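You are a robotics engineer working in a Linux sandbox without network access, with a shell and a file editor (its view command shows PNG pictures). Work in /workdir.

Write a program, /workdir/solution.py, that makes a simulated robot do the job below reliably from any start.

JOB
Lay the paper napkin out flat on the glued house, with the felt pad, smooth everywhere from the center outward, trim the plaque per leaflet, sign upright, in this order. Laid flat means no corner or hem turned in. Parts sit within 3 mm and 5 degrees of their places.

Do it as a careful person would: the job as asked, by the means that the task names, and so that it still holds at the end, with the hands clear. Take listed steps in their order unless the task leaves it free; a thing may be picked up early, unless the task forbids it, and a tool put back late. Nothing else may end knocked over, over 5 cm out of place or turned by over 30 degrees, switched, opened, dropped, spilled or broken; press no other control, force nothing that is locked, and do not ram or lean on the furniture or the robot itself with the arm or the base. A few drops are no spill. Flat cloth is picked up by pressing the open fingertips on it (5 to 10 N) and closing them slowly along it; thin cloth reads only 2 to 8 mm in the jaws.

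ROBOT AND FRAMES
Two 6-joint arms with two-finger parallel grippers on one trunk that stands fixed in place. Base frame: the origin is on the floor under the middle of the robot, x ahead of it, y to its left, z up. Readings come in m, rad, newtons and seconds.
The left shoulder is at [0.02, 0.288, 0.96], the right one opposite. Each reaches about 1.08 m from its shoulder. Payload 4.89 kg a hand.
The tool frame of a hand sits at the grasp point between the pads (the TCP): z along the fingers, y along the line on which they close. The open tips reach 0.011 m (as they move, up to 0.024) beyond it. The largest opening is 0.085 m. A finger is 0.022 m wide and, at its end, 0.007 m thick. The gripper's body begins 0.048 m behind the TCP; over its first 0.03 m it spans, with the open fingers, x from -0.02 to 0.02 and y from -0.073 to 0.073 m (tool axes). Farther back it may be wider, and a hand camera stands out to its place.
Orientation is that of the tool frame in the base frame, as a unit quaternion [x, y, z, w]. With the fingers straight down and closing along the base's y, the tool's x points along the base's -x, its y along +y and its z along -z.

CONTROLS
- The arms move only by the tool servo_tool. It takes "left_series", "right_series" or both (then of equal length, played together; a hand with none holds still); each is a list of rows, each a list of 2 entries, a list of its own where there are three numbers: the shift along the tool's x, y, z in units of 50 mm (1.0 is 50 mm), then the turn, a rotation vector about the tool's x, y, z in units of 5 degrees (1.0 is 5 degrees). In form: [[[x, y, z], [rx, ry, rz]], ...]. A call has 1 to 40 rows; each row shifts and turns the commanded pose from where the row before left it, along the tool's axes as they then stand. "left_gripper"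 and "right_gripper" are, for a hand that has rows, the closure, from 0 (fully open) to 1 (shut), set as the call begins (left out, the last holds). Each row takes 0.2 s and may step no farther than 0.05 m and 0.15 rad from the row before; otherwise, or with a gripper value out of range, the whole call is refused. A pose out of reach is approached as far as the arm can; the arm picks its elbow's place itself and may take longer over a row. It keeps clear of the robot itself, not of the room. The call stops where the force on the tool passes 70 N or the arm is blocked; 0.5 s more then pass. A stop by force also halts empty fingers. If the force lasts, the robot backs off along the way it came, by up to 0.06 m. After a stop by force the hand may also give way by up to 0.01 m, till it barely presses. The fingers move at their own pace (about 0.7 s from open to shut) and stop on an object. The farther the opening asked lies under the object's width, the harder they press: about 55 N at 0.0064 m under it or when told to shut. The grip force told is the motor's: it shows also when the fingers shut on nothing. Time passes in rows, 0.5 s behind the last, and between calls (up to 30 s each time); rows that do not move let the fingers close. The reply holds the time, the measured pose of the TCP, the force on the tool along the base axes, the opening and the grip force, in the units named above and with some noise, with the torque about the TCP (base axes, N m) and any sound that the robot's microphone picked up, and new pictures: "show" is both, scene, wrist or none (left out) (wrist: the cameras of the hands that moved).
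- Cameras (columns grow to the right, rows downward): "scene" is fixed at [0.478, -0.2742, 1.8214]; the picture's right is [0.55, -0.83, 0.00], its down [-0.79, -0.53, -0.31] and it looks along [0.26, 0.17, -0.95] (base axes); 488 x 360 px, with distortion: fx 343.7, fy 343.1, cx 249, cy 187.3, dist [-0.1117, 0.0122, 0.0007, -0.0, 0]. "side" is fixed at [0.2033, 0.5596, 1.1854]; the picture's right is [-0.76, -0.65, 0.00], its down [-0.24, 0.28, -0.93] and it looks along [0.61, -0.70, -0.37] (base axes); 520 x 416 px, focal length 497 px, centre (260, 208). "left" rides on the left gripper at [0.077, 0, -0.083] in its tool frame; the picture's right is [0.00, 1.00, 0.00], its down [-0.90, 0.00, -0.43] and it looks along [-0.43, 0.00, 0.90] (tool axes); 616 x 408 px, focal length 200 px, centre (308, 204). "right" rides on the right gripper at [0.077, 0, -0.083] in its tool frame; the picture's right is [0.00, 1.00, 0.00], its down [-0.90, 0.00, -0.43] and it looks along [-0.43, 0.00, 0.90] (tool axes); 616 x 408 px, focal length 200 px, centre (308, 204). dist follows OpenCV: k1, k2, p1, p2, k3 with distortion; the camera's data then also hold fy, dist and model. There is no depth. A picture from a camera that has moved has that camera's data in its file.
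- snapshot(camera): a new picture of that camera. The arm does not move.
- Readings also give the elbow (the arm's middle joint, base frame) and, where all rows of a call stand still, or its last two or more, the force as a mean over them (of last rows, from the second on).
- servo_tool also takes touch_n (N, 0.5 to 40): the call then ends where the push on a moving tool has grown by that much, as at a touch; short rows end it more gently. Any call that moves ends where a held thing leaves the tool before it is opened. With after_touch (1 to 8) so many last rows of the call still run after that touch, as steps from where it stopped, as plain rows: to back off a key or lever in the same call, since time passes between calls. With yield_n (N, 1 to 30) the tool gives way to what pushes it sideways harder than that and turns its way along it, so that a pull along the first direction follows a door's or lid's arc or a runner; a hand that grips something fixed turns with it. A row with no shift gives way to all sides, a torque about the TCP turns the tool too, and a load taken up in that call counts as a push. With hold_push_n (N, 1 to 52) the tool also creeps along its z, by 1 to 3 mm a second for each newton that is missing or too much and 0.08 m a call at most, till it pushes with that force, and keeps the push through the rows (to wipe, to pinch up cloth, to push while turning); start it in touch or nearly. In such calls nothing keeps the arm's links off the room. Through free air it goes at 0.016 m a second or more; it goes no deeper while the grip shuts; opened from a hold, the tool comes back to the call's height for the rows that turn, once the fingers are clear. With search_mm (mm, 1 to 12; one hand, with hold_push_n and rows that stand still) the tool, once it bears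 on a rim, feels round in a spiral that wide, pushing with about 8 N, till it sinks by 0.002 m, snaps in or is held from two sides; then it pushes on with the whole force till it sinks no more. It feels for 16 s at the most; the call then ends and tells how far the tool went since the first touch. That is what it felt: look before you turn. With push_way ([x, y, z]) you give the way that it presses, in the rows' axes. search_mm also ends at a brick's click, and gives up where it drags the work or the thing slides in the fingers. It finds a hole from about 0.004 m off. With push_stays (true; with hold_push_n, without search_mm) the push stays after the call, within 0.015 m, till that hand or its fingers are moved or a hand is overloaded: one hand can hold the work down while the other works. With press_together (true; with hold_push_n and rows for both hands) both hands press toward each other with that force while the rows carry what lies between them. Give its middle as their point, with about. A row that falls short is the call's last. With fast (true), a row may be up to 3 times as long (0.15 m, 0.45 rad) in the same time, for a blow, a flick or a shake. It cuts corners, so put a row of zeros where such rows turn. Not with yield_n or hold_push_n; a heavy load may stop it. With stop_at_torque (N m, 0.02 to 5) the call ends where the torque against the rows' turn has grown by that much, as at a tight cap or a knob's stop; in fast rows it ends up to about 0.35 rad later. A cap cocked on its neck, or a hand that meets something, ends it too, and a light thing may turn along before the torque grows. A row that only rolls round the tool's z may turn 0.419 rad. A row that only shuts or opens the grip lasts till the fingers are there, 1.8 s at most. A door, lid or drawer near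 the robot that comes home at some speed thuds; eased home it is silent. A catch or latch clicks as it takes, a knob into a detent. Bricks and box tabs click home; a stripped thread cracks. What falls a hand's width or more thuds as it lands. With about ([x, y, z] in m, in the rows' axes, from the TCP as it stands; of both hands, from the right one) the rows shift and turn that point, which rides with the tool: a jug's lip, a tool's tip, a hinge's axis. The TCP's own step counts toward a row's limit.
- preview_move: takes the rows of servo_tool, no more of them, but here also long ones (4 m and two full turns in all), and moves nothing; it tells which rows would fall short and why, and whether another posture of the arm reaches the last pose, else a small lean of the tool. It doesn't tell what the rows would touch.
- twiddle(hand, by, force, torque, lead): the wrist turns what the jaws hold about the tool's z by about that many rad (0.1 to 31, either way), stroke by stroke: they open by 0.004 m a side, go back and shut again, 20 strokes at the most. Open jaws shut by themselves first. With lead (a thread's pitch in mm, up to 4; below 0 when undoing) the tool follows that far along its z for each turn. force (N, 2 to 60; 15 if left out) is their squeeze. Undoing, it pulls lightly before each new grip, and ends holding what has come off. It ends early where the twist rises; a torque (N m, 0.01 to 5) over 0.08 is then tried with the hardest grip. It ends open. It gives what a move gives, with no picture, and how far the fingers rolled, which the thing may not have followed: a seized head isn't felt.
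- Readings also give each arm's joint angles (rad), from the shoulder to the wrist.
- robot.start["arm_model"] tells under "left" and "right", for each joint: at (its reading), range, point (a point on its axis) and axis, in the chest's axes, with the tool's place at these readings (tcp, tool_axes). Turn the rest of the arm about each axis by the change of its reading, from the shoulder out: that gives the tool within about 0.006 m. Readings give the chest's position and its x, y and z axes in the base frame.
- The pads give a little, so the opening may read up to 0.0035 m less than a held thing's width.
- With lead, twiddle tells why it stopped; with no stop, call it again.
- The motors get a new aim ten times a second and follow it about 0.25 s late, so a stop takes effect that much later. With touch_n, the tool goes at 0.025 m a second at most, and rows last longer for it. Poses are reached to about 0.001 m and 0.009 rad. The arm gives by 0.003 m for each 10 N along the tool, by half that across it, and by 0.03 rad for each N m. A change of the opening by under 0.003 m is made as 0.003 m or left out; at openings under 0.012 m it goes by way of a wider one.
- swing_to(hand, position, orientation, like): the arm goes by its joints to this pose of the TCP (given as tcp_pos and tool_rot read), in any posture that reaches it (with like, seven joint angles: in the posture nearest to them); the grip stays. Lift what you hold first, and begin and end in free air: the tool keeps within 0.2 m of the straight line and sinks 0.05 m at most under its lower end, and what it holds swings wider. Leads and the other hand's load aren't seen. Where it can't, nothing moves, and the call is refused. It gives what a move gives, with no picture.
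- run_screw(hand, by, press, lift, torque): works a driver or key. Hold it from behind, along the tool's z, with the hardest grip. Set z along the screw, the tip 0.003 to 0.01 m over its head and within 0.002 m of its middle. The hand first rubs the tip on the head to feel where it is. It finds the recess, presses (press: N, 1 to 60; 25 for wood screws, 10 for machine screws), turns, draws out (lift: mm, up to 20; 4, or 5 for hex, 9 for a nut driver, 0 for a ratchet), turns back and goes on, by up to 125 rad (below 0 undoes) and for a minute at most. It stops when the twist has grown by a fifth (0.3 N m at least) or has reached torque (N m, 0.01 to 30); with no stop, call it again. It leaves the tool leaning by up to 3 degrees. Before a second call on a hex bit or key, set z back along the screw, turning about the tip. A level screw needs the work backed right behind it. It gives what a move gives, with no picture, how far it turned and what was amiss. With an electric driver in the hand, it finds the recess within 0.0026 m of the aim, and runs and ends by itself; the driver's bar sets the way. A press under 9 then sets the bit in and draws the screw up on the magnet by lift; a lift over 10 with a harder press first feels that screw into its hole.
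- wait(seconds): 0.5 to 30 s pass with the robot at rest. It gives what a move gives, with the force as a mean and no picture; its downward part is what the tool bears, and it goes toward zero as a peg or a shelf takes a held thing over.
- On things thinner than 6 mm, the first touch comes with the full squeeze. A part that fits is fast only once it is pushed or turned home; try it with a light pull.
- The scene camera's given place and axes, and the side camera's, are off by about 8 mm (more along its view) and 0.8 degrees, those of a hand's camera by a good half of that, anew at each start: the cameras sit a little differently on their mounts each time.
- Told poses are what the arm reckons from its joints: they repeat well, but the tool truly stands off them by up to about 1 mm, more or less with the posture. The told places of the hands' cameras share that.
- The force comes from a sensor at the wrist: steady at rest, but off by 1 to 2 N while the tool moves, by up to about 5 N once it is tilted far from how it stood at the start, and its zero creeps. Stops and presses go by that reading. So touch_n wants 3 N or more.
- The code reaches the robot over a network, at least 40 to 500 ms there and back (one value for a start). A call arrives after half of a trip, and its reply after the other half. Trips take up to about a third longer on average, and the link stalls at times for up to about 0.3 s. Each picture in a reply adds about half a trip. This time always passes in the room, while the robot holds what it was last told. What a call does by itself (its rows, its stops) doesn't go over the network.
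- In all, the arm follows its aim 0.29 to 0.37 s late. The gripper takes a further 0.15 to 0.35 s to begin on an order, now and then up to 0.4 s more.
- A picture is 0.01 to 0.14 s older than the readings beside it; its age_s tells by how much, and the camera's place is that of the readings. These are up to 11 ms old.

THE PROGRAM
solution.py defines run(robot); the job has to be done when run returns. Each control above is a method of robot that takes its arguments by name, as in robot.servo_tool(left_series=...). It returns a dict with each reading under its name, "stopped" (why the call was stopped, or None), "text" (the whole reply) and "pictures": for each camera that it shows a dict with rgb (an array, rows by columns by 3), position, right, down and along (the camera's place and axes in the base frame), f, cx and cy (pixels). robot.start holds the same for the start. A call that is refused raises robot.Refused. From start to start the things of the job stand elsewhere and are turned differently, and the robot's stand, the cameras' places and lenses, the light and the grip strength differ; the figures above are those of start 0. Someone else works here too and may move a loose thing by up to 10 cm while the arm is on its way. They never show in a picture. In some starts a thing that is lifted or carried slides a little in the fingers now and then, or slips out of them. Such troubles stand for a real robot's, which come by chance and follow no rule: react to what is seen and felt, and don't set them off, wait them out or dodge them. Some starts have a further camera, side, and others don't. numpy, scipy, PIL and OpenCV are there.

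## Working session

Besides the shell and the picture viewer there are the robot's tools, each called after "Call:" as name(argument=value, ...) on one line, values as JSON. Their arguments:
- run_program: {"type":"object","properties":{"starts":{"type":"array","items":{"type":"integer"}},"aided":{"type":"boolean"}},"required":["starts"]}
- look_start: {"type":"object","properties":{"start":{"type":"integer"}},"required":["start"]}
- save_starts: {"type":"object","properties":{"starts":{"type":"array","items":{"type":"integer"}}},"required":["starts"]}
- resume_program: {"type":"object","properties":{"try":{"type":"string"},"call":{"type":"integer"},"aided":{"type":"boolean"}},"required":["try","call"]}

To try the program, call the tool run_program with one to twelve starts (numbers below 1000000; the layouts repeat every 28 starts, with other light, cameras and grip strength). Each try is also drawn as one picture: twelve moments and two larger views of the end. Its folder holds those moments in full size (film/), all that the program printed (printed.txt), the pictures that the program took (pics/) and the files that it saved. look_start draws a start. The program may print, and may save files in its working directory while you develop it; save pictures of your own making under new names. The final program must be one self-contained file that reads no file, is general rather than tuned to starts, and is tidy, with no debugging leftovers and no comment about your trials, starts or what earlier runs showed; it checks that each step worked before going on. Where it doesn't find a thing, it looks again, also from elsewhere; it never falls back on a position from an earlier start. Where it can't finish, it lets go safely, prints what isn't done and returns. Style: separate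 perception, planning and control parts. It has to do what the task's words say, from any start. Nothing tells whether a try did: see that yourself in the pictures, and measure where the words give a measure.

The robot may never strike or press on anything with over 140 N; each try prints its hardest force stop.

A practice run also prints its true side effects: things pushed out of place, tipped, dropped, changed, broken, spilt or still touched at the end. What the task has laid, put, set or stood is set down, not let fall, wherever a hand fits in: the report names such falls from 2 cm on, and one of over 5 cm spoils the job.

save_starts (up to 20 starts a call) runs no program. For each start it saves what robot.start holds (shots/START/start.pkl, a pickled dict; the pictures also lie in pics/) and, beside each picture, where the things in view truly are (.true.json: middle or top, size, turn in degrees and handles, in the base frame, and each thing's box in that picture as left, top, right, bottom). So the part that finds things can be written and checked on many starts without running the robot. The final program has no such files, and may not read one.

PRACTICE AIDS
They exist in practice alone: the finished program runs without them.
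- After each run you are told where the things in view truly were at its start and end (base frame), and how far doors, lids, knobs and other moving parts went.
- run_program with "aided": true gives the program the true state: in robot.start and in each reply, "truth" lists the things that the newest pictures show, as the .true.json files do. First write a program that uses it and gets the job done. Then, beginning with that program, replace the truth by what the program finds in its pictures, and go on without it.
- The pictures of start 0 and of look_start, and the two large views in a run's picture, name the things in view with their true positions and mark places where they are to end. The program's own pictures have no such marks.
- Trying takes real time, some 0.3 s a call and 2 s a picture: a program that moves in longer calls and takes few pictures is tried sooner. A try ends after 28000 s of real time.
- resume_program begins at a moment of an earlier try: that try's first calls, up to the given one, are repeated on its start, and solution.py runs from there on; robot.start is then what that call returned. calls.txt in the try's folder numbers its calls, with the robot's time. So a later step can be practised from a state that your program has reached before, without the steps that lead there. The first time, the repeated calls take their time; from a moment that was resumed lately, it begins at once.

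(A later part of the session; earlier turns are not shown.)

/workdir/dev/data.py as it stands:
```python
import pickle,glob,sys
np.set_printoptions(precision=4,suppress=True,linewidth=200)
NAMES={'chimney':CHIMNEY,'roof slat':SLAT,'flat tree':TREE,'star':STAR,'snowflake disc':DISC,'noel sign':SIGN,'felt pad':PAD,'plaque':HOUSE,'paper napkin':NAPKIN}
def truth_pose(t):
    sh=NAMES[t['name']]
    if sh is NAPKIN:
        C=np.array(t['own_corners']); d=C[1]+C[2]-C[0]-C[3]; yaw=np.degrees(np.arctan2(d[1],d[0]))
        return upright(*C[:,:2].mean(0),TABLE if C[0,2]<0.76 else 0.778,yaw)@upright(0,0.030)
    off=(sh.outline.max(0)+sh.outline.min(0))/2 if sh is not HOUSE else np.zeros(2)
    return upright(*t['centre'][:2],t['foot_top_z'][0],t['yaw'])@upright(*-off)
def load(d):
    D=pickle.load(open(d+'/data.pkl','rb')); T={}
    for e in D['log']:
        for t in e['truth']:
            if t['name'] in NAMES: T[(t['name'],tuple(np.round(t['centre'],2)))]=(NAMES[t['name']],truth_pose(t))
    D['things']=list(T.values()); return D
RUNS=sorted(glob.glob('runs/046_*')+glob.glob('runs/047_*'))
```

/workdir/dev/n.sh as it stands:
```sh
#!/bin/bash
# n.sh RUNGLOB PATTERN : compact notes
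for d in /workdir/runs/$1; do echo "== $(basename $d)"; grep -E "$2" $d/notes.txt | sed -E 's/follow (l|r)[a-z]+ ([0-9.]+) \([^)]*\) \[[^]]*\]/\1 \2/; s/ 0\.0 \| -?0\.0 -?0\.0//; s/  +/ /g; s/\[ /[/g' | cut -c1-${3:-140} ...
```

```bash
cd /workdir; for r in 069_start13 073_start13; do echo == $r; cut -c1-150 runs/$r/notes.txt | head -30; done
```

```text
== 069_start13
 144 p0 inspect d[-0.1  0.6] rot1 L[ 0  2 -3  1] z[ 0  0  5 10] top15 open1.0
 144 p0 pad off [-0.8  0.  -0. ] 0.0281 3.0
 148 p0 [  0. -12.] near d[-0.1  0.6] rot1 L[ 0  2 -3  1] z[ 0  0  5 10] top15 open1.0
 150 p0    down [0.3 0.  0. ] rot0.5 F[-1.2  0.5  4.1]  d[ 0.1 -0.1] rot1 L[ 0  1 -5 -1] z[ 1  0  6 16] top19 open1.0
 151 p0    up d[0.1 0.1] rot1 L[ 0  1 -4  0] z[ 1  0  6 13] top16 open1.0
 154 p0 [ 21.5 -19.3] near d[0.1 0.1] rot1 L[ 0  1 -4  0] z[ 1  0  6 13] top16 open1.0
 156 p0    down [0.6 0.4 0. ] rot0.3 F[-0.8  0.1  4.1]  d[0.1 0.1] rot1 L[ 0  1 -4  0] z[ 1  0  7 12] top16 open1.0
 157 p0    up d[0.1 0.1] rot1 L[ 0  1 -4  0] z[ 1  0  8 12] top16 open1.0
 160 p0 [-21.5 -19.3] near d[0.1 0.1] rot1 L[ 0  1 -4  0] z[ 1  0  8 12] top16 open1.0
 162 p0    down [-0.   0.  -0.1] rot0.5 F[-1.1  0.5  4.2]  d[0.1 0.1] rot1 L[ 0  1 -4  0] z[ 0  0  7 11] top18 open1.0
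 164 p0    up d[0.1 0.1] rot1 L[ 0  1 -4  0] z[ 1  0  8 12] top16 open1.0
 166 p0 [21.5  3. ] near d[0.1 0.1] rot1 L[ 0  1 -4  0] z[ 1  0  8 12] top16 open1.0
 169 p0    down [ 0.7  0.4 -0.1] rot0.5 F[-0.8  0.6  4.2]  d[0.3 0.1] rot2 L[ 0  1 -3 -1] z[ 1  0  2 18] top22 open1.0
 170 p0    up d[ 0.4 -0.2] rot1 L[ 0  1 -4 -1] z[ 0  0  6 16] top21 open1.0
 173 p0 [-21.5   3. ] near d[-0.2  0.4] rot1 L[ 0  1 -3  1] z[0 0 9 7] top18 open1.0
 175 p0    down [0.1 0.  0. ] rot0.3 F[-1.3  0.   4.5]  d[-0.4  0.2] rot1 L[ 0  0 -4  0] z[ 0  0 10  4] top17 open1.0
 176 p0    up d[-0.2  0.4] rot1 L[ 0  1 -3  0] z[0 0 9 5] top19 open1.0
 179 p0 [10.8 15. ] near d[-0.2  0.4] rot1 L[ 0  1 -3  0] z[0 0 8 5] top19 open1.0
 181 p0    down [0.5 0.1 0.3] rot0.3 F[-1.5  0.6  4.9]  d[-0.1  0.6] rot1 L[ 0  2 -3  0] z[0 0 3 7] top16 open1.0
 182 p0    up d[-0.1  0.6] rot1 L[ 0  2 -2  0] z[0 0 4 5] top23 open1.0
 184 p1 photo d[-0.1  0.6] rot1 L[ 0  2 -2  0] z[0 0 4 5] top23 open1.0
== 073_start13
 144 p0 pad off [-1.  -0.1 -0. ] 0.0281 3.2
 144 p0 d[-0.1  0.6] rot1 L[ 0  2 -3  1] z[ 0  0  5 10] top15 open1.0
 150 p0 [  0. -12.] L[ 0  1 -5 -1] > d[0.1 0.1] rot1 L[ 0  1 -4  0] z[ 1  0  6 13] top16 open1.0
 158 p0 [ 0. 28.] L[ 0  1 -7  0] > d[2.9 7.8] rot4 L[-1 -4 -7 -1] z[ 8 10  9 15] top18 open1.0
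 165 p0 [  0. -55.] L[-2 -4 -9  0] > d[1.6 2.4] rot7 L[ -7  -6 -14  -3] z[17 17  8  8] top17 open0.94
 173 p0 [ 22. -12.] L[ -8  -6 -15  -3] > d[9.2 1.9] rot4 L[ -9  -9 -18  -2] z[16 11  9  9] top21 open0.88
 180 p0 [-22. -12.] L[ -8  -9 -16  -4] > d[6.  2.3] rot4 L[ -7 -15 -21 -12] z[23 15 10  9] top23 open0.85
 187 p0 [22. 25.] L[ -6 -14 -20 -12] > d[6.7 5.8] rot6 L[ -7 -14 -19 -16] z[23 14  6  9] top23 open0.82
 195 p0 [-22. -58.] L[ -4 -14 -19 -11] > d[6.8 1.3] rot3 L[ -8 -18 -22 -13] z[ 5 10  5  9] top21 open0.82
 202 p0 [-22.  25.] L[ -8 -18 -19 -11] > d[4.  7.4] rot4 L[-14 -15 -21 -19] z[ 9 12  3  5] top17 open0.79
 210 p0 [ 22. -58.] L[-16 -16 -22 -19] > d[3.4 6.1] rot6 L[-20 -21 -23 -19] z[ 9 19  4 10] top19 open0.79
 218 p0 [ 0. 64.] L[-21 -21 -24 -18] > d[ 3.3 10. ] rot6 L[-19 -23 -26 -20] z[ 8 17  3  6] top17 open0.77
 226 p0 [ 42. -62.] L[-16 -16 -26 -20] > d[10.4  1.6] rot3 L[-16 -16 -26 -19] z[10  7  3  6] top12 open0.76
 234 p0 [-42.   0.] L[-16 -17 -24 -18] > d[2.8 5.7] rot5 L[-15 -17 -25 -19] z[8 8 3 3] top14 open0.76
 242 p0 [42.  0.] L[-16 -15 -25 -19] > d[5.6 8.9] rot6 L[-20 -19 -31 -23] z[ 8 16  1  2] top16 open0.7
 250 p0 [-42. -62.] L[-17 -19 -31 -25] > d[1.9 6.1] rot7 L[-15 -22 -30 -21] z[ 1 15  6  4] top16 open0.69
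 251 p1 photo d[1.9 6.1] rot7 L[-15 -22 -30 -21] z[ 1 15  6  4] top16 open0.69
```

```bash
cd /workdir; for d in runs/05[1-9]_* runs/06[0-5]_*; do echo "== $(basename $d)"; grep -E "follow .* nap" $d/notes.txt | sed -E 's/follow (l|r)[a-z]+ ([0-9.]+) \([^)]*\) \[[^]]*\]//; s/  +/ /g; s/\[ /[/g; s/nap //' | awk 'NR<=7' | cut -c1-90; done 2>/dev/null | head -190
```

```text
== 051_start1
== 051_start3
== 051_start4
== 051_start5
== 051_start6
== 051_start8
== 052_start1
== 052_start12
== 052_start13
== 052_start3
== 052_start4
== 052_start5
== 052_start6
== 052_start8
== 053_start3
== 054_start13
== 054_start3
== 054_start5
== 055_start12
== 055_start13
== 055_start3
== 055_start5
== 056_start13
== 056_start3
== 057_start3
== 057_start5
== 057_start8
== 058_start3
== 058_start5
== 059_start3
== 059_start5
== 060_start8
== 061_start15
 77 p17 d[-199.8 -23.8] rot-2 L[0 0 0 1] z[-38 -38 -38 -37] top-35 open1.0
 89 p18 d[-199.6 -16.8] rot-2 L[0 0 0 1] z[-38 -38 -38 -37] top-35 open1.0
 142 p22 d[-3.5 1.1] rot-2 L[0 0 -4 0] z[0 2 0 5] top9 open1.0
 276 p45 d[-3.5 1.1] rot-2 L[0 0 -4 0] z[0 2 0 5] top9 open1.0
 289 p47 d[-3.2 -0.4] rot0 L[-1 -1 -7 -11] z[7 9 8 11] top23 open0.96
 301 p49 d[-2.9 -0.9] rot-0 L[-1 -1 -7 -11] z[6 7 11 10] top20 open0.97
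 313 p51 d[-1.3 -1.2] rot-0 L[-2 -5 -9 -10] z[7 6 13 11] top19 open0.93
== 062_start5
== 063_start5
== 064_start15
 78 p17 d[-199.8 -24.8] rot-2 L[0 0 0 1] z[-38 -38 -38 -37] top-35 open1.0
 90 p18 d[-202.3 -24.2] rot-1 L[0 0 0 1] z[-38 -38 -38 -37] top-35 open1.0
 102 p19 d[-202.2 -18.2] rot-1 L[0 0 0 1] z[-38 -38 -38 -37] top-35 open1.0
 155 p23 d[-4.7 2.6] rot-2 L[0 0 -4 0] z[0 0 4 7] top8 open1.0
 169 p24 d[2.8 -1.6] rot2 L[0 0 -6 -1] z[0 0 5 15] top15 open1.0
 181 p25 d[0.6 -0. ] rot1 L[0 0 -6 -1] z[0 0 5 16] top16 open1.0
 358 p38 d[0.1 1. ] rot1 L[0 -4 -9 0] z[3 2 1 7] top7 open1.0
== 064_start2
 87 p17 d[-88.4 204.6] rot-91 L[0 0 0 0] z[-38 -38 -38 -37] top-35 open1.0
 145 p21 d[-1.2 2. ] rot2 L[0 0 -4 0] z[0 0 4 5] top9 open1.0
 158 p22 d[-1.6 1.9] rot4 L[-5 -11 -8 0] z[11 23 7 4] top23 open0.98
 172 p23 d[-1.3 1.9] rot4 L[-4 -13 -8 0] z[8 18 6 3] top23 open0.97
 185 p24 d[-0.6 2.7] rot2 L[-4 -15 -9 0] z[9 13 7 3] top21 open0.97
 396 p39 d[-0.8 1.9] rot3 L[-5 -11 -13 -1] z[5 2 2 2] top8 open0.97
 522 p52 d[-1.7 1.7] rot2 L[-9 -11 -14 -2] z[3 9 5 3] top9 open0.96
== 065_start10
 80 p17 d[218.9 78.2] rot-176 L[0 0 0 1] z[-38 -38 -38 -37] top-35 open1.0
 92 p18 d[217. 77.1] rot-176 L[0 0 0 1] z[-38 -38 -38 -37] top-35 open1.0
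 162 p22 d[-0.7 6.4] rot1 L[-1 -2 -11 0] z[0 0 11 9] top13 open0.99
 175 p23 d[-1.3 1.3] rot0 L[-1 -3 -14 -1] z[0 0 14 9] top14 open0.99
 375 p37 d[-0.4 -0.1] rot-0 L[-1 -4 -16 -2] z[0 0 12 4] top12 open1.0
 509 p51 d[0.4 -0. ] rot-0 L[-2 -3 -15 -4] z[0 0 4 2] top5 open0.97
 554 p58 d[0.4 -0. ] rot-0 L[-2 -3 -15 -4] z[0 0 4 2] top5 open0.97
== 065_start13
 112 p20 d[-2.6 -1.1] rot-2 L[0 1 -4 0] z[0 0 1 2] top9 open1.0
 124 p21 d[-0.1 0.6] rot1 L[0 2 -3 1] z[0 0 5 10] top15 open1.0
 308 p35 d[-3.5 0.1] rot2 L[-7 -13 -23 -4] z[1 4 1 8] top14 open0.93
 433 p49 d[-3.7 1.5] rot3 L[-5 -16 -21 -3] z[0 9 5 7] top12 open0.94
 434 p50 d[-3.7 1.5] rot3 L[-5 -16 -21 -3] z[0 9 5 7] top12 open0.94
 480 p57 d[-3.7 1.5] rot3 L[-5 -16 -21 -3] z[0 9 5 7] top12 open0.94
 493 p58 d[-2.9 1.2] rot3 L[-7 -17 -25 -7] z[7 10 5 9] top13 open0.87
== 065_start7
 79 p17 d[5. 221.] rot-90 L[0 0 0 0] z[-38 -38 -38 -37] top-35 open1.0
 95 p18 d[4. 212.] rot-90 L[0 0 0 0] z[-38 -38 -38 -37] top-35 open1.0
 150 p22 d[1. 1.4] rot4 L[0 -1 -5 1] z[0 0 0 0] top9 open1.0
 166 p23 d[0.3 0.5] rot3 L[0 0 -6 -1] z[0 0 1 11] top12 open1.0
 330 p36 d[5.4 2. ] rot1 L[-3 -6 -24 -13] z[19 4 3 1] top19 open0.86
 332 p37 d[5.4 2. ] rot1 L[-3 -6 -24 -13] z[19 4 3 1] top19 open0.86
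 470 p52 d[3.9 -0. ] rot3 L[-8 -8 -29 -10] z[7 4 4 1] top7 open0.82
```

```bash
cd /workdir; dev/n.sh '065_start10' '.' 150 | awk '$1>555' | cut -c1-150; cat dev/t9.py | head -40; cat dev/lib.py | head -40
```

```text
== 065_start10
 562 p59 again chimney None [('0.93', '[2.3 -0.1 0.0 yaw-0.3 tilt0]'), ('0.41', '[29.7 -0.7 0.0 yaw179.7 tilt0]')]
 562 p59 fetch chimney right Grip(x=0, y=10.5, yaw=90, width=22, tips=8, cost=0.0) lean 16 cost 2.3 
 566 p60 there chimney 0.96 (0.2 0.3 -0.2) [2.6 -0.3 0.0 yaw-0.5 tilt0]
 569 p61 there chimney 0.94 (-0.1 -0.3 -0.1) [2.3 -0.3 0.0 yaw-0.5 tilt0]
 572 p61 grip 0.0221 42.8 [0.5 -0.5 -0.1] rot0.3 F[0.4 -0.2 0.9] 
 574 p62 held chimney 0.97 0.97 (1.0 0.4 -0.1 | -0.0 -0.0 0.6) (0.9 2.1 -1.7 | 1.2 -0.3 1.0)
 574 p62 true [2.6 0.1 -0.9 yaw0.0 tilt0]
 583 p63 held chimney 0.93 0.94 (0.2 0.2 -0.1 | -0.0 0.0 -0.3) (0.2 0.9 -0.6 | -0.2 0.2 -0.4)
 583 p63 true [0.4 -0.4 -0.6 yaw-0.1 tilt0]
 583 p63 near 0.78 (0.1 1.1 0.1)
 593 p63 touch [0.6 0.1 8.1] rot0.4 F[-1.2 -0.2 1.2] 
 596 p63 press {} [0.8 0.2 8. ] rot0.3 F[-3.5 -1.4 10.8] 
 604 p63 STOP stopped in row 8 (right hand): it sank and bears again, or is held from two sides; the commanded pose is now the measured one
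 604 p63 press {'search_mm': 4} [-5.5 1.6 -0.1] rot0.2 F[-1.5 -0.2 1.8] 
 616 p64 r 0.77 nap d[0.3 0.4] rot-0 L[-2 -2 -15 -3] z[0 0 4 2] top5 open0.97
 616 p64 FITTED chimney 0.99 (-0.2 -0.0 -0.7) [0.5 0.5 0.0 yaw0.0 tilt0]
 619 p65 again roof slat None [('0.84', '[1.8 -0.7 0.0 yaw0.0 tilt0]'), ('0.21', '[50.5 124.9 0.0 yaw106.5 tilt0]')]
 619 p65 fetch roof slat right Grip(x=35, y=0, yaw=0, width=14, tips=22.5, cost=1.1666666666666667) lean -0 cost 1.2 
 622 p66 there roof slat 0.65 (-0.3 0.2 -0.0) [1.5 -0.9 0.0 yaw0.0 tilt0]
 625 p67 there roof slat 0.66 (-0.0 -0.2 -0.0) [1.7 -1.1 0.0 yaw0.0 tilt0]
 628 p67 grip 0.0141 43.1 [-0.1 0.1 0.5] rot0.4 F[-0.3 -0.3 0.2] 
 629 p68 held roof slat 0.86 0.87 (1.7 -0.7 -0.1 | -0.0 0.0 0.1) (2.0 -0.6 -1.1 | 0.1 -0.5 0.0)
 629 p68 true [2.2 -0.8 -0.2 yaw0.1 tilt2]
 636 p69 held roof slat 0.78 0.88 (0.3 0.1 -0.0 | 0.0 -0.0 0.1) (1.6 0.2 -2.8 | -0.0 -2.9 -0.0)
 636 p69 true [2.4 -0.5 2.0 yaw0.3 tilt3]
 636 p69 near 0.65 (0.0 -0.3 -0.0)
 646 p69 touch [0.1 -0.2 1.2] rot0.6 F[1.5 1.9 1.2] 
 648 p69 press {} [0.2 -0. -1.2] rot0.7 F[-0.8 0.5 11.3] 
 655 p70 r 0.74 nap d[-0.4 -0.7] rot-1 L[-2 -8 -20 -3] z[0 0 3 2] top8 open0.96
 655 p70 FITTED roof slat 0.60 (-1.1 -1.2 -0.3) [1.1 1.1 0.0 yaw0.0 tilt0]
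 660 p71 again roof slat None [('0.57', '[2.5 -0.3 0.0 yaw-0.2 tilt0]'), ('0.29', '[-53.6 -117.2 0.0 yaw60.2 tilt0]')]
 660 p71 fetch roof slat right Grip(x=0, y=0, yaw=0, width=14, tips=22.5, cost=0.0) lean -0 cost 0.1 
 662 p72 there roof slat 0.66 (0.3 0.3 -0.0) [2.2 -0.6 0.0 yaw-0.2 tilt0]
 666 p73 there roof slat 0.66 (0.1 0.0 -0.0) [2.2 -0.6 0.0 yaw-0.2 tilt0]
 668 p73 grip 0.0141 43.4 [0.2 0.9 -0.2] rot0.4 F[-0.5 -0.2 0.3] 
 670 p74 held roof slat 0.84 0.86 (0.1 -0.4 -0.0 | -0.0 -0.0 0.5) (-0.8 -0.7 -1.9 | -0.2 0.8 0.8)
 670 p74 true [1.9 -0.6 -0.3 yaw0.1 tilt0]
 678 p75 held roof slat 0.52 0.60 (6.3 -0.2 -0.0 | -0.0 0.0 -0.1) (2.7 -0.2 -0.8 | -0.5 -3.1 -0.8)
 678 p75 true [0.2 1.2 5.4 yaw-0.8 tilt1]
 678 p75 near 0.57 (-0.4 -0.1 -0.1)
 682 p75 bump [-0.5 -4.3 14. ] rot0.3 F[-0.2 0. 0.2] 
 686 p76 r 0.60 nap d[-0.4 -0.7] rot-1 L[-2 -8 -20 -3] z[0 0 3 2] top8 open0.96
 690 p77 held roof slat 0.55 0.59 (0.5 -0.0 -0.1) (0.7 -0.1 0.5 | -0.2 0.1 -0.2)
 690 p77 true [-0.0 1.7 7.5 yaw-0.9 tilt4]
 690 p77 near 0.56 (-0.2 0.0 -0.1)
 694 p77 bump [-0.2 -4.3 13.7] rot0.5 F[0.2 0. 0.7] 
 698 p78 r 0.58 nap d[-0.4 -0.7] rot-1 L[-2 -8 -20 -3] z[0 0 3 2] top8 open0.96
 702 p79 held roof slat 0.49 0.55 (5.2 -0.2 0.6) (1.1 0.0 -1.8 | -0.1 -0.6 -0.2)
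 702 p79 true [-3.7 5.2 9.4 yaw-0.1 tilt3]
 702 p79 near 0.57 (-0.0 0.4 -0.1)
 705 p79 STOP stopped in row 3 (right hand): the held thing left the tool; the commanded pose is now the measured one
 705 p79 SLIP the roof slat slipped from the right hand
 717 p80 again roof slat None []
 717 p80 again roof slat 0 [('0.23', '[-5.9 0.2 0.0 yaw0.6 tilt90]'), ('0.21', '[3.5 42.2 0.0 yaw-178.4 tilt90]')]
 717 p80 again roof slat 1 [('0.12', '[91.6 13.9 20.0 yaw132.6 tilt90]')]
 739 p86 again roof slat None [('0.05', '[-175.3 -590.2 -18.0 yaw-56.8 tilt90]'), ('0.03', '[-127.6 -652.5 -18.0 yaw-147.5 tilt90]')]
 739 p86 again roof slat 0 [('0.36', '[3.6 1.0 0.0 yaw-0.3 tilt0]'), ('0.34', '[-4.8 1.8 0.0 yaw1.3 tilt90]')]
 739 p86 again roof slat 1 []
 749 p87 again roof slat None []
 749 p87 again roof slat 0 [('0.33', '[-11.1 -10.9 0.0 yaw-180.0 tilt0]'), ('0.24', '[-6.4 -2.1 0.0 yaw-179.6 tilt90]')]
 749 p87 again roof slat 1 []
 768 p93 again roof slat None [('0.09', '[-188.7 -566.2 -18.0 yaw-43.0 tilt90]'), ('0.01', '[-158.8 -658.7 -18.0 yaw-140.9 tilt90]')]
 768 p93 again roof slat 0 [('0.35', '[-6.6 2.4 0.0 yaw-0.6 tilt90]')]
 768 p93 again roof slat 1 []
 777 p94 again roof slat None []
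 777 p94 again roof slat 0 [('0.31', '[-6.9 -8.1 0.0 yaw-0.3 tilt0]'), ('0.24', '[-6.3 -2.6 0.0 yaw-179.6 tilt90]')]
 777 p94 again roof slat 1 []
 797 p100 again roof slat None [('0.04', '[-145.7 -639.1 -18.0 yaw-132.8 tilt90]'), ('0.04', '[-167.6 -627.6 -18.0 yaw-68.1 tilt90]')]
 797 p100 again roof slat 0 [('0.45', '[-1.2 -0.1 0.0 yaw-179.6 tilt90]')]
 804 p101 again roof slat None []
 804 p101 again roof slat 0 [('0.31', '[-10.0 -1.9 0.0 yaw-179.7 tilt90]')]
 804 p101 again roof slat 1 []
 824 p107 again roof slat None [('0.10', '[-175.0 -572.8 -18.0 yaw96.0 tilt90]'), ('0.02', '[-131.7 -660.6 -18.0 yaw-136.4 tilt90]')]
 824 p107 again roof slat 0 [('0.41', '[3.0 0.9 0.0 yaw-0.2 tilt0]'), ('0.34', '[-5.3 2.3 0.0 yaw1.0 tilt90]')]
 832 p108 again roof slat None []
 832 p108 again roof slat 0 [('0.28', '[-2.0 -2.1 0.0 yaw0.2 tilt90]')]
 832 p108 again roof slat 1 []
 854 p114 again roof slat None [('0.06', '[-183.9 -566.7 -18.0 yaw-49.8 tilt90]'), ('0.01', '[-151.6 -660.7 -18.0 yaw-138.4 tilt90]')]
 854 p114 again roof slat 0 [('0.35', '[-5.4 0.0 0.0 yaw179.7 tilt90]')]
 854 p114 again roof slat 1 []
 854 p114 TROUBLE the roof slat was not found
exec(open('dev/t7.py').read().split("if __name__")[0])
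for k in range(28):
    t=time.time(); B,T=bench_of(k); pl=Planner(B,K); N=Thing(NAPKIN,truth_pose(T['paper napkin'])); B.loose.append(N); out=''
    for phase in (0,1):
      for _ in range(3):
        s=pl.plaque_shift()
        if s is None: break
        side,p=pl.pull(s); B.move_plaque('left',shifted(B.plaque['left'],s)); P=B.plaque['left']
        g=[(outline_distance(BOARD.outline,transform(inverse(P)@t.pose,t.shape.top)[:,:2]).min()*1e3,t.shape.name[:4]) for t in B.loose]
        out+='shift %d %d (%d) %s lean%.0f gap %.0f %s '%(*np.round(s[:2]*1e3),np.linalg.norm(B.drawn)*1e3,side[0],180-tilt_of(p),*min(g))
      if not phase: g,d=pl.pinch(N); out+='pinch %s %.0f '%(g.side[0],g.cost); B.loose.remove(N)
    sm=Smoothing(B,K); pad=[t for t in B.loose if t.shape is PAD][0]; home=pad.pose
    cut=max(np.linalg.norm(np.array(sm.rim(h))-sm.strokes(h),axis=1).max() for h in HANDS)*1e3
    L=sm.aims('left'); c,g=pl.transfer(pad,L); out+=' n%d/%d/%d cut%.0f L %.1f'%(len(sm.dabs('left')),len(sm.strokes('left')),len(sm.strokes('right')),cut,c)
    R=sm.aims('right'); st=pl.stopovers(pad,R); c,a=pl.best_aim(g,st); out+=' put %.1f'%c; pad.pose=a.pose
    c,g=pl.transfer(pad,R); H=[Aim(home)]; out+=' R %.1f home %.1f'%(c,pl.best_aim(g,H)[0]); c,a=pl.best_aim(g,pl.stopovers(pad,H)); out+=' via %.1f'%c
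    print(k,out,all(K[h].reaches(sm.holding(h)) for h in HANDS),'%.0fs'%(time.time()-t))
import glob as _g
exec(''.join(open(f).read() for f in sorted(_g.glob('/workdir/src/[a-e]_*.py')))+open('/workdir/dev/data.py').read())
import time
def mkviews(D):
    eyes={}; V=[]
    for e in D['log']:
        h=e['side']
        if h not in eyes: eyes[h]=Eye(inverse(e['tool'])@camera_pose(e['picture']))
        v=View(e['picture'],eyes[h],e['opening']); v.tag=e['tag']; v.side=h; V.append(v)
    for h in eyes: eyes[h].wood=table_tint([v for v in V if v.side==h and v.tag=='survey'])
    return eyes,V
def err(shape,p,T):
    d=inverse(T)@p; per=360/shape.symmetry
    return d[:2,3]*1e3,(yaw_of(d)+per/2)%per-per/2
def calibrated(D,show=False):
    eyes,V=mkviews(D); P={}; I=np.eye(4)
    f=sightings(HOUSE,[v for v in V if v.tag=='survey'],WORKTOP,count=2)[0]
    for h in HANDS:
        g=fit_pose([(HOUSE,I)],f.pose,[v for v in V if v.side==h and v.tag=='calib'],searches=(16,8,4,2),calibrate=True)
        g=fit_pose([(HOUSE,I),(BOARD,I)],g.pose,[v for v in V if v.side==h and v.tag in('calib','survey')],searches=(4,2,2),calibrate=True)
        P[h]=g.pose; T=[T for s,T in D['things'] if s is HOUSE][0]
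        if show: print(h,eyes[h].wood.round(2),'%.2f %.2f'%(f.support,g.support),'cam',(eyes[h].error[:3,3]*1e3).round(1),np.degrees(turn_of(eyes[h].error)).round(2),'house',np.round(g.pose[:2,3]*1e3-T[:2,3]*1e3,1),'%.2f'%err(HOUSE,g.pose,T)[1])
    return eyes,V,P
def cached(d):
    import os
    if not os.path.exists(d+'/cal.pkl'):
        D=load(d); eyes,V,P=calibrated(D); pickle.dump(({h:eyes[h].error for h in eyes},P),open(d+'/cal.pkl','wb'))
    D=load(d); eyes,V=mkviews(D); E,P=pickle.load(open(d+'/cal.pkl','rb'))
    for h in eyes: eyes[h].error=E[h]
    return D,eyes,V,P
def overlay(v,things,s=2,mask=True):
    im=cv2.resize(v.rgb[...,::-1].astype(np.uint8),None,fx=s,fy=s,interpolation=cv2.INTER_CUBIC); cl=v.clear()
    if mask:
        c,_=cv2.findContours(cv2.resize(v.clear(0),None,fx=s,fy=s,interpolation=cv2.INTER_NEAREST),cv2.RETR_LIST,cv2.CHAIN_APPROX_NONE); cv2.drawContours(im,c,-1,(0,255,255),1)
    for sh,T in things:
        for p in contour(sh,T,v,cl)[1]: cv2.circle(im,tuple(np.round((p*s-0.5)*16).astype(int)),12,(255,0,255),-1,shift=4)
    return im
def sheet(ims,cols,name='v/a.png'):
    H=max(i.shape[0] for i in ims); W=max(i.shape[1] for i in ims); M=np.zeros((-(-len(ims)//cols)*H,cols*W,3),np.uint8)
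    for k,i in enumerate(ims): M[k//cols*H:k//cols*H+i.shape[0],k%cols*W:k%cols*W+i.shape[1]]=i if i.ndim==3 else i[...,None]
```

```bash
cd /workdir; grep -h -A1 "held roof" runs/04[3-9]*/notes.txt runs/05*/notes.txt | cut -c1-140 | head -40; grep -E "fetch roof|grip 0.014|touch|press" runs/048_start3/notes.txt | cut -c1-150 | head -30; grep -l -E "SLIP|left the tool" runs/*/notes.txt
```

```text
 153 p26 held roof slat 0.85 0.88 (-2.6 2.5 -0.0 | -0.0 -0.0 -0.3) (-2.6 2.3 -0.1 | -0.2 -1.2 -0.1)
 153 p26   true [0.9 -1.5 0.2 yaw-0.5 tilt0]
 162 p27 held roof slat 0.63 0.66 (0.1 0.1 -0.0 | 0.0 -0.0 -0.0) (-0.7 -0.0 -0.9 | -0.1 -0.3 0.0)
 162 p27   true [1.1 -1.8 0.4 yaw0.1 tilt1]
--
 196 p32 held roof slat 0.84 0.85 (0.4 1.7 -0.0 | -0.0 -0.0 -1.3) (0.3 1.0 -1.8 | -0.5 -0.3 -0.3)
 196 p32   true [1.1 -3.0 -0.4 yaw-1.5 tilt2]
 206 p33 held roof slat 0.70 0.73 (-0.2 0.1 -0.0 | -0.0 -0.0 0.3) (-0.4 -0.3 -1.3 | -0.4 -0.0 0.8)
 206 p33   true [1.5 -1.2 0.3 yaw-1.3 tilt2]
--
 238 p34 held roof slat 0.74 0.96 (1.7 0.2 -0.0 | 0.0 -0.0 1.2) (4.0 -0.1 1.7 | 0.4 -9.8 1.3)
 238 p34   true [3.2 -2.8 8.1 yaw0.1 tilt10]
 113 p21 touch [0.2 0.  6.7] rot0.3 F[0.7 1.2 1.9] 
 116 p21 press [ 0.2 -0.8  0. ] rot0.3 F[-0.6  1.4  1.8] 
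 134 p23 fetch roof slat right Grip(x=35, y=0, yaw=0, width=14, tips=22.5, cost=1.1666666666666667) lean -0 cost 1.2 
 152 p25 grip 0.0141 38.7
 169 p27 touch [ 0.6 -0.9  8. ] rot0.3 F[ 0.9  0.  -0.1] 
 172 p27 press [ 0.7 -0.3  0.2] rot0.2 F[ 0.4  1.3 10.3] 
 184 p29 fetch roof slat right Grip(x=0, y=0, yaw=0, width=14, tips=22.5, cost=0.0) lean -8 cost 0.4 
 194 p31 grip 0.0141 39.1
 213 p33 touch [ 0.7  1.4 16.6] rot0.5 F[-0.2  1.2  3.6] 
 215 p33 press [ 0.8  1.7 16.5] rot0.5 F[-0.9 -0.1 12.6] 
the right tool went since the first touch: [0.0003, -0.0045, -0.0063]
 246 p34 touch [-0.3  0.   6.6] rot0.2 F[ 1.2  0.6 -0.2] 
 248 p34 press [ 0.  -0.2  6.3] rot0.3 F[-0.1 -0.8 12.1] 
 254 p34 search [-2.   2.3 -1.9] rot1.8 F[0.2 0.2 2. ]  ht tool went since the first touch: [-0.0021, 0.0025, -0.0083]
 296 p40 touch [ 0.  -0.2 -0.3] rot0.3 F[0.6 0.6 0.4] 
 299 p40 press [ 0.3  0.  -0.4] rot0.2 F[-2.9  0.1 11.4] 
 343 p46 touch [ 1.  -0.3 -0.3] rot0.4 F[1.1 0.5 0.3] 
 346 p46 press [ 0.9 -0.3 -0.4] rot0.5 F[-0.3  0.2 13.1] 
 402 p52 touch [-0.   0.5  8. ] rot0.1 F[0.5 1.1 0.7] 
 404 p52 press [0.1 0.4 8. ] rot0.3 F[-2.3  2.6 12.5] 
 410 p52 search [-4.5 -2.2 -0.1] rot1.0 F[ 0.6 -0.4  0.6]  left tool went since the first touch: [-0.0045, -0.0026, -0.008]
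 462 p58 touch [0.9 0.3 4.5] rot0.3 F[2.4 1.3 0. ] 
 464 p58 press [0.6 0.5 0.1] rot0.6 F[ 1.5  0.3 11.2] 
 515 p64 touch [0.5 0.7 7.2] rot0.2 F[0.3 0.2 0.7] 
 517 p64 press [ 0.8  0.8 -0.1] rot0.3 F[-2.5  0.1 12.1] 
runs/049_start5/notes.txt
runs/050_start5/notes.txt
runs/054_start13/notes.txt
runs/056_start13/notes.txt
runs/062_start5/notes.txt
runs/065_start10/notes.txt
runs/072_start7/notes.txt
```

```bash
cd /workdir; cat dev/show.py; python3 dev/show.py '065_start10' 2 74 75 77 79 >/dev/null; ls v | head
```

```text
exec(open('/workdir/dev/lib.py').read())
V=logviews(sys.argv[1]); ims=[]
for p in map(int,sys.argv[3:]):
    v=V[p-1]; th=[(SHAPES[v.held[0]],v.tool@inverse(v.held[1]))] if v.held else []
    im=overlay(v,th,1,False); cv2.putText(im,'p%d'%p,(5,20),0,0.6,(0,255,0),2); ims.append(im)
sheet(ims,int(sys.argv[2]))
a.png
b.png
c.png
leaflet.png
```

View /workdir/v/a.png

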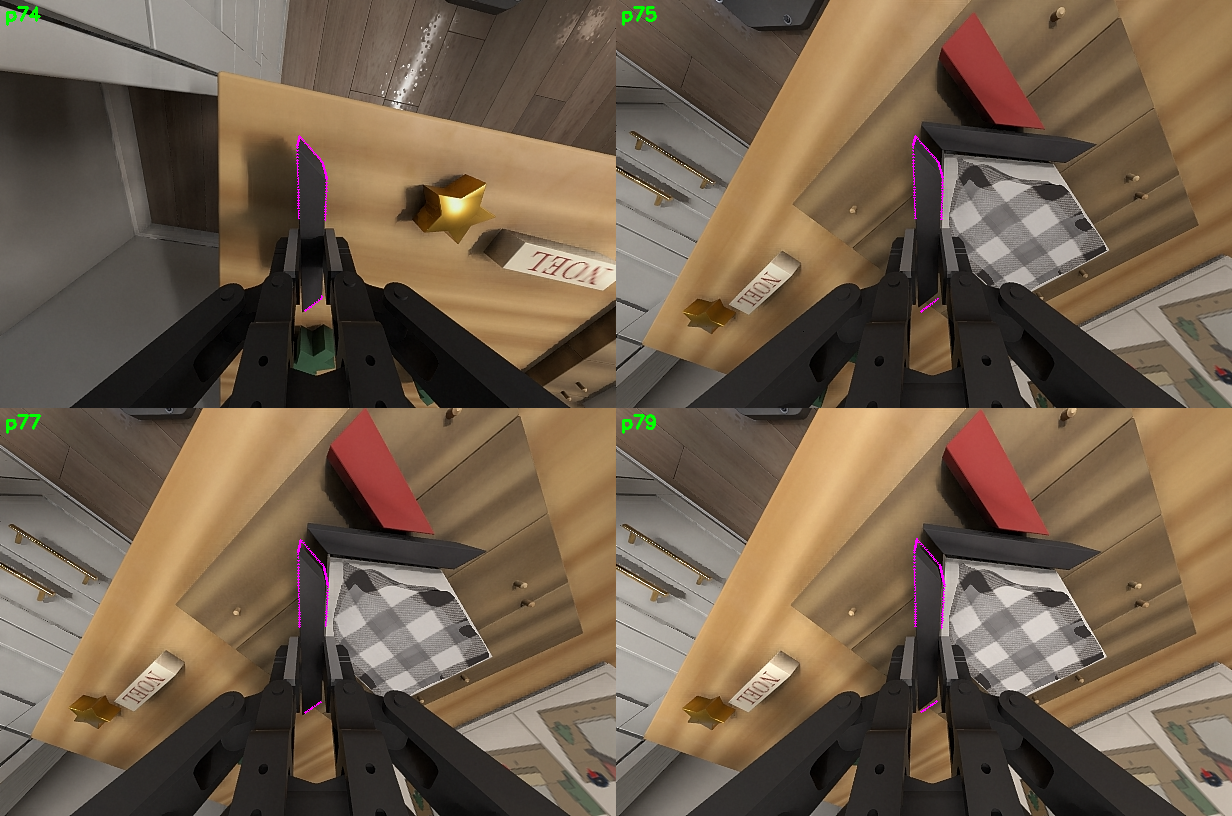

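```bash
cd /workdir; grep -h -B3 -A2 -E "SLIP|left the tool" runs/049_start5/notes.txt runs/050_start5/notes.txt runs/054_start13/notes.txt runs/056_start13/notes.txt runs/062_start5/notes.txt | cut -c1-130
```

```text
 111 p24 fetch felt pad left Grip(x=0, y=0, yaw=0, width=28, tips=4, cost=0.0) lean -0 cost 0.0 
 116 p25 there felt pad 0.53 (-2.2 -0.5 0.0 | 0.0 0.0 -1.0) [2.6 0.1 0.0 yaw-0.4 tilt0]
 119 p26 there felt pad 0.52 (0.2 0.2 0.0 | 0.0 0.0 -0.2) [2.3 0.1 0.0 yaw-0.6 tilt0]
 122 p26 STOP stopped in row 5 (left hand): the held thing left the tool; the commanded pose is now the measured one
 122 p26 gentle 26.90 0.0367 0.0
 126 p26 STOP stopped in row 5 (left hand): the held thing left the tool; the commanded pose is now the measured one
 126 p26 gentle 26.75 0.0357 1.7
 126 p26 grip 0.0357 1.7
--
 111 p24 fetch felt pad left Grip(x=0, y=0, yaw=0, width=28, tips=4.8, cost=0.0) lean -0 cost 0.0 
 116 p25 there felt pad 0.70 (-0.6 0.1 0.0 | 0.0 0.0 -0.8) [1.7 0.4 0.0 yaw-0.5 tilt0]
 119 p26 there felt pad 0.74 (0.3 -0.2 0.0 | 0.0 0.0 -0.3) [1.6 0.8 0.0 yaw-0.8 tilt0]
 122 p26 STOP stopped in row 5 (left hand): the held thing left the tool; the commanded pose is now the measured one
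 124 p26 gentle 26.90 0.028 2.5
 124 p26 grip 0.028 2.5
--
 640 p71 fetch felt pad left Grip(x=0, y=0, yaw=0, width=28, tips=4.8, cost=0.0) lean -0 cost 0.0 
 641 p72 there felt pad 0.93 (-0.9 0.1 0.0 | 0.0 0.0 0.2) [0.5 0.6 0.0 yaw0.3 tilt0]
 645 p73 there felt pad 0.84 (0.6 -0.1 0.0 | 0.0 0.0 -0.0) [1.0 0.4 0.0 yaw0.3 tilt0]
 648 p73 STOP stopped in row 5 (left hand): the held thing left the tool; the commanded pose is now the measured one
 649 p73 gentle 26.90 0.028 3.9
 649 p73 grip 0.028 3.9
--
  49 p1 laid nap d[-0.1 -0.1] rot1 L[-1  1 -3  0] z[0 0 0 3] top7 open1.0
  59 p1 gentle 26.90 0.0281 2.6
  71 p2 [  0. -12.] tilt 0.21-0.09 z-1.1 F[-0.2  0.2  0.6] T[-1 -4] f0 d[ 0.6 -0.4] rot1 L[ 0  2 -2  1] z[0 0 4 8] top18
  77 p2 STOP stopped in row 2 (left hand): the held thing left the tool; the commanded pose is now the measured one
  77 p3 [ 22.  -19.5] tilt-0.19 0.24 z-1.4 F[-0.1  0.3  1.1] T[-2 -4] f33 d[ 0.7 -0.7] rot1 L[ 0  1 -3  1] z[0 0 5 8] top20
  84 p4 [-22.  -19.5] tilt 0.22-0.22 z-1.2 F[-0.2  0.2  0.2] T[ 1 -6] f2 d[11.3  0.9] rot0 L[-11  -3 -33  -4] z[ 9 13  6  1] top28
  90 p5 [22.  4.] tilt-0.08 0.24 z-1.6 F[-0.2 -0.5  2.4] T[-4 -7] f2 d[6.5 0.7] rot5 L[-10  -6 -35  -8] z[ 9 22  3  4] top30 
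  96 p6 [-22.   4.] tilt 0.05 0.24 z-2.0 F[-0.2  0.9  2. ] T[-2 -8] f2 d[10.5  0.2] rot1 L[ -7 -11 -46 -15] z[18 24  4  6] top27
 103 p6 STOP stopped in row 2 (left hand): the held thing left the tool; the commanded pose is now the measured one
 103 p7 [11.  16.2] tilt-0.08 0.24 z-2.3 F[-0.3  0.9  1.4] T[-1 -6] f34 d[15.4 -3.6] rot-8 L[ -5 -34 -45 -13] z[19 29  8  0] top29
 109 p8 [-11.   16.3] tilt 0.21-0.09 z 1.3 F[0.  0.4 2.3] T[-3 -5] f3 d[16.3 -4.9] rot-7 L[ -6 -34 -52 -13] z[19 23 15  2] top27 
--
   0 p0 13 {'house': 1, 'rev': 1}
  62 p1 STOP stopped in row 10 (left hand): the held thing left the tool; the commanded pose is now the measured one
  73 p3 (0, 0) tilt-0.20-0.42 z-8.7 F[-1.2  0.1  4.4] T[ 1 -2] f0 moved [-1.5 -1. ] max2 z12
  81 p4 (0, 0) tilt-0.09 0.27 z-8.6 F[-1.2  0.3  4.1] T[ 2 -6] f0 moved [0.  0.2] max1 z12
--
  41 p0 (5.1, 'p3', 26.9, 3) z-0.1/2 z-0.5/2 F3.1 | 4:z-0.6/2 4:z-0.3/2 4:z-0.4/2 5:z-0.5/1 5:z-0.5/2 6:z-3.4/8 6:z-3.4/21
  54 p1 (5.1, 'pos', 26.9, 3) z0.0/2 z-0.6/33 F2.6 |
  63 p2 STOP stopped in row 5 (left hand): the held thing left the tool; the commanded pose is now the measured one
 107 p2 (5.1, 'p4', 26.9, 3) z-0.2/3 z-0.5/3 F3.9 | 4:z-0.3/4 4:z-0.4/4 4:z-0.4/4 5:z-0.3/4 5:z-0.3/4 6:z-0.4/4 6:z-0.3/4 7:z-0.4/
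 124 p3 (5.1, 'p3', 26.7, 3) z0.4/4 z0.3/3 F1.4 | 4:z0.2/33
 133 p4 STOP stopped in row 5 (left hand): the held thing left the tool; the commanded pose is now the measured one
 179 p4 (5.1, 'p3', 26.9, 1) z-0.1/3 z-0.3/3 F3.4 | 4:z-0.4/3 4:z-0.5/3 4:z-0.4/3 5:z-0.5/3 5:z-0.6/2 6:z-0.7/3 6:z-0.7/3 7:z-0.4/
 234 p5 (5.1, 'pos', 26.9, 1) z0.1/3 z-0.4/3 F4.1 | 4:z-0.5/4 4:z-0.3/3 4:z-0.3/4 5:z-0.4/3 5:z-0.7/3 6:z-0.4/3 6:z-0.6/3 7:z-0.7/
```

```bash
cd /workdir; sed -n 40,80p dev/lib.py; cat dev/data.py | head -30; cat dev/ed.py; grep -c "held " runs/04[3-9]*/notes.txt | grep -v ":0"; python3 - <<'E'
import pickle
L=pickle.load(open('/workdir/runs/065_start10/log.pkl','rb'))
for p in (74,75,77,79,68,69):
    e=L[p-1]; print(p,e['held'][0],[ (t['centre'],t['foot_top_z'],t['yaw'],t.get('tilt')) for t in e['truth'] if t['name']=='roof slat'])
print([t for t in L[74]['truth'] if t['name']=='roof slat'][0])
E
```

```text
    for k,i in enumerate(ims): M[k//cols*H:k//cols*H+i.shape[0],k%cols*W:k%cols*W+i.shape[1]]=i if i.ndim==3 else i[...,None]
    cv2.imwrite('/workdir/'+name,M)
SHAPES={s.name:s for s in NAMES.values()}
def logviews(d):
    V=[]
    for e in pickle.load(open(glob.glob('/workdir/runs/'+d)[0]+'/log.pkl','rb')):
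        v=View.__new__(View); t=e['told']
        View.__init__(v,dict(rgb=cv2.imdecode(e['rgb'],1),position=t[:3,3],right=t[:3,0],down=t[:3,1],along=t[:3,2],f=e['f'],cx=e['c'][0],cy=e['c'][1]),Eye(**e['eye']),e['opening'])
        v.side=e['side']; v.truth=e['truth']; v.held=e['held']; V.append(v)
    return V
import pickle,glob,sys
np.set_printoptions(precision=4,suppress=True,linewidth=200)
NAMES={'chimney':CHIMNEY,'roof slat':SLAT,'flat tree':TREE,'star':STAR,'snowflake disc':DISC,'noel sign':SIGN,'felt pad':PAD,'plaque':HOUSE,'paper napkin':NAPKIN}
def truth_pose(t):
    sh=NAMES[t['name']]
    if sh is NAPKIN:
        C=np.array(t['own_corners']); d=C[1]+C[2]-C[0]-C[3]; yaw=np.degrees(np.arctan2(d[1],d[0]))
        return upright(*C[:,:2].mean(0),TABLE if C[0,2]<0.76 else 0.778,yaw)@upright(0,0.030)
    off=(sh.outline.max(0)+sh.outline.min(0))/2 if sh is not HOUSE else np.zeros(2)
    return upright(*t['centre'][:2],t['foot_top_z'][0],t['yaw'])@upright(*-off)
def load(d):
    D=pickle.load(open(d+'/data.pkl','rb')); T={}
    for e in D['log']:
        for t in e['truth']:
            if t['name'] in NAMES: T[(t['name'],tuple(np.round(t['centre'],2)))]=(NAMES[t['name']],truth_pose(t))
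    D['things']=list(T.values()); return D
RUNS=sorted(glob.glob('runs/046_*')+glob.glob('runs/047_*'))
def sub(f,a,b,n=1):
    f='/workdir/src/'+f; s=open(f).read(); assert s.count(a)>=1,(f,a); open(f,'w').write(s.replace(a,b) if n==0 else s.replace(a,b,n))
def cut(f,a,b,new=''):
    f='/workdir/src/'+f; s=open(f).read(); i=s.index(a); j=s.index(b,i+1) if b else len(s); open(f,'w').write(s[:i]+new+s[j:])
runs/048_start3/notes.txt:21
runs/049_start5/notes.txt:5
74 roof slat [([0.749, 0.038, 0.774], [0.758, 0.79], 38.0, 0), ([0.683, -0.462, 0.772], [0.756, 0.788], -169.0, 0)]
75 roof slat [([0.749, 0.038, 0.774], [0.758, 0.79], 38.0, 0), ([0.746, -0.034, 0.81], [0.792, 0.827], 134.0, 1)]
77 roof slat [([0.749, 0.038, 0.774], [0.758, 0.79], 38.0, 0), ([0.748, -0.036, 0.81], [0.79, 0.83], 135.0, 4)]
79 roof slat [([0.749, 0.038, 0.774], [0.758, 0.79], 38.0, 0), ([0.748, -0.035, 0.807], [0.788, 0.826], 135.0, 3)]
68 roof slat [([0.768, -0.259, 0.771], [0.755, 0.787], 70.0, 2), ([0.683, -0.462, 0.756], [0.74, 0.772], -169.0, 0)]
69 roof slat [([0.75, 0.039, 0.812], [0.793, 0.831], 38.0, 3), ([0.683, -0.462, 0.756], [0.74, 0.772], -169.0, 0)]
{'name': 'roof slat', 'centre': [0.749, 0.038, 0.774], 'size': [0.115, 0.014, 0.032], 'yaw': 38.0, 'tilt': 0, 'foot_top_z': [0.758, 0.79]}
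```

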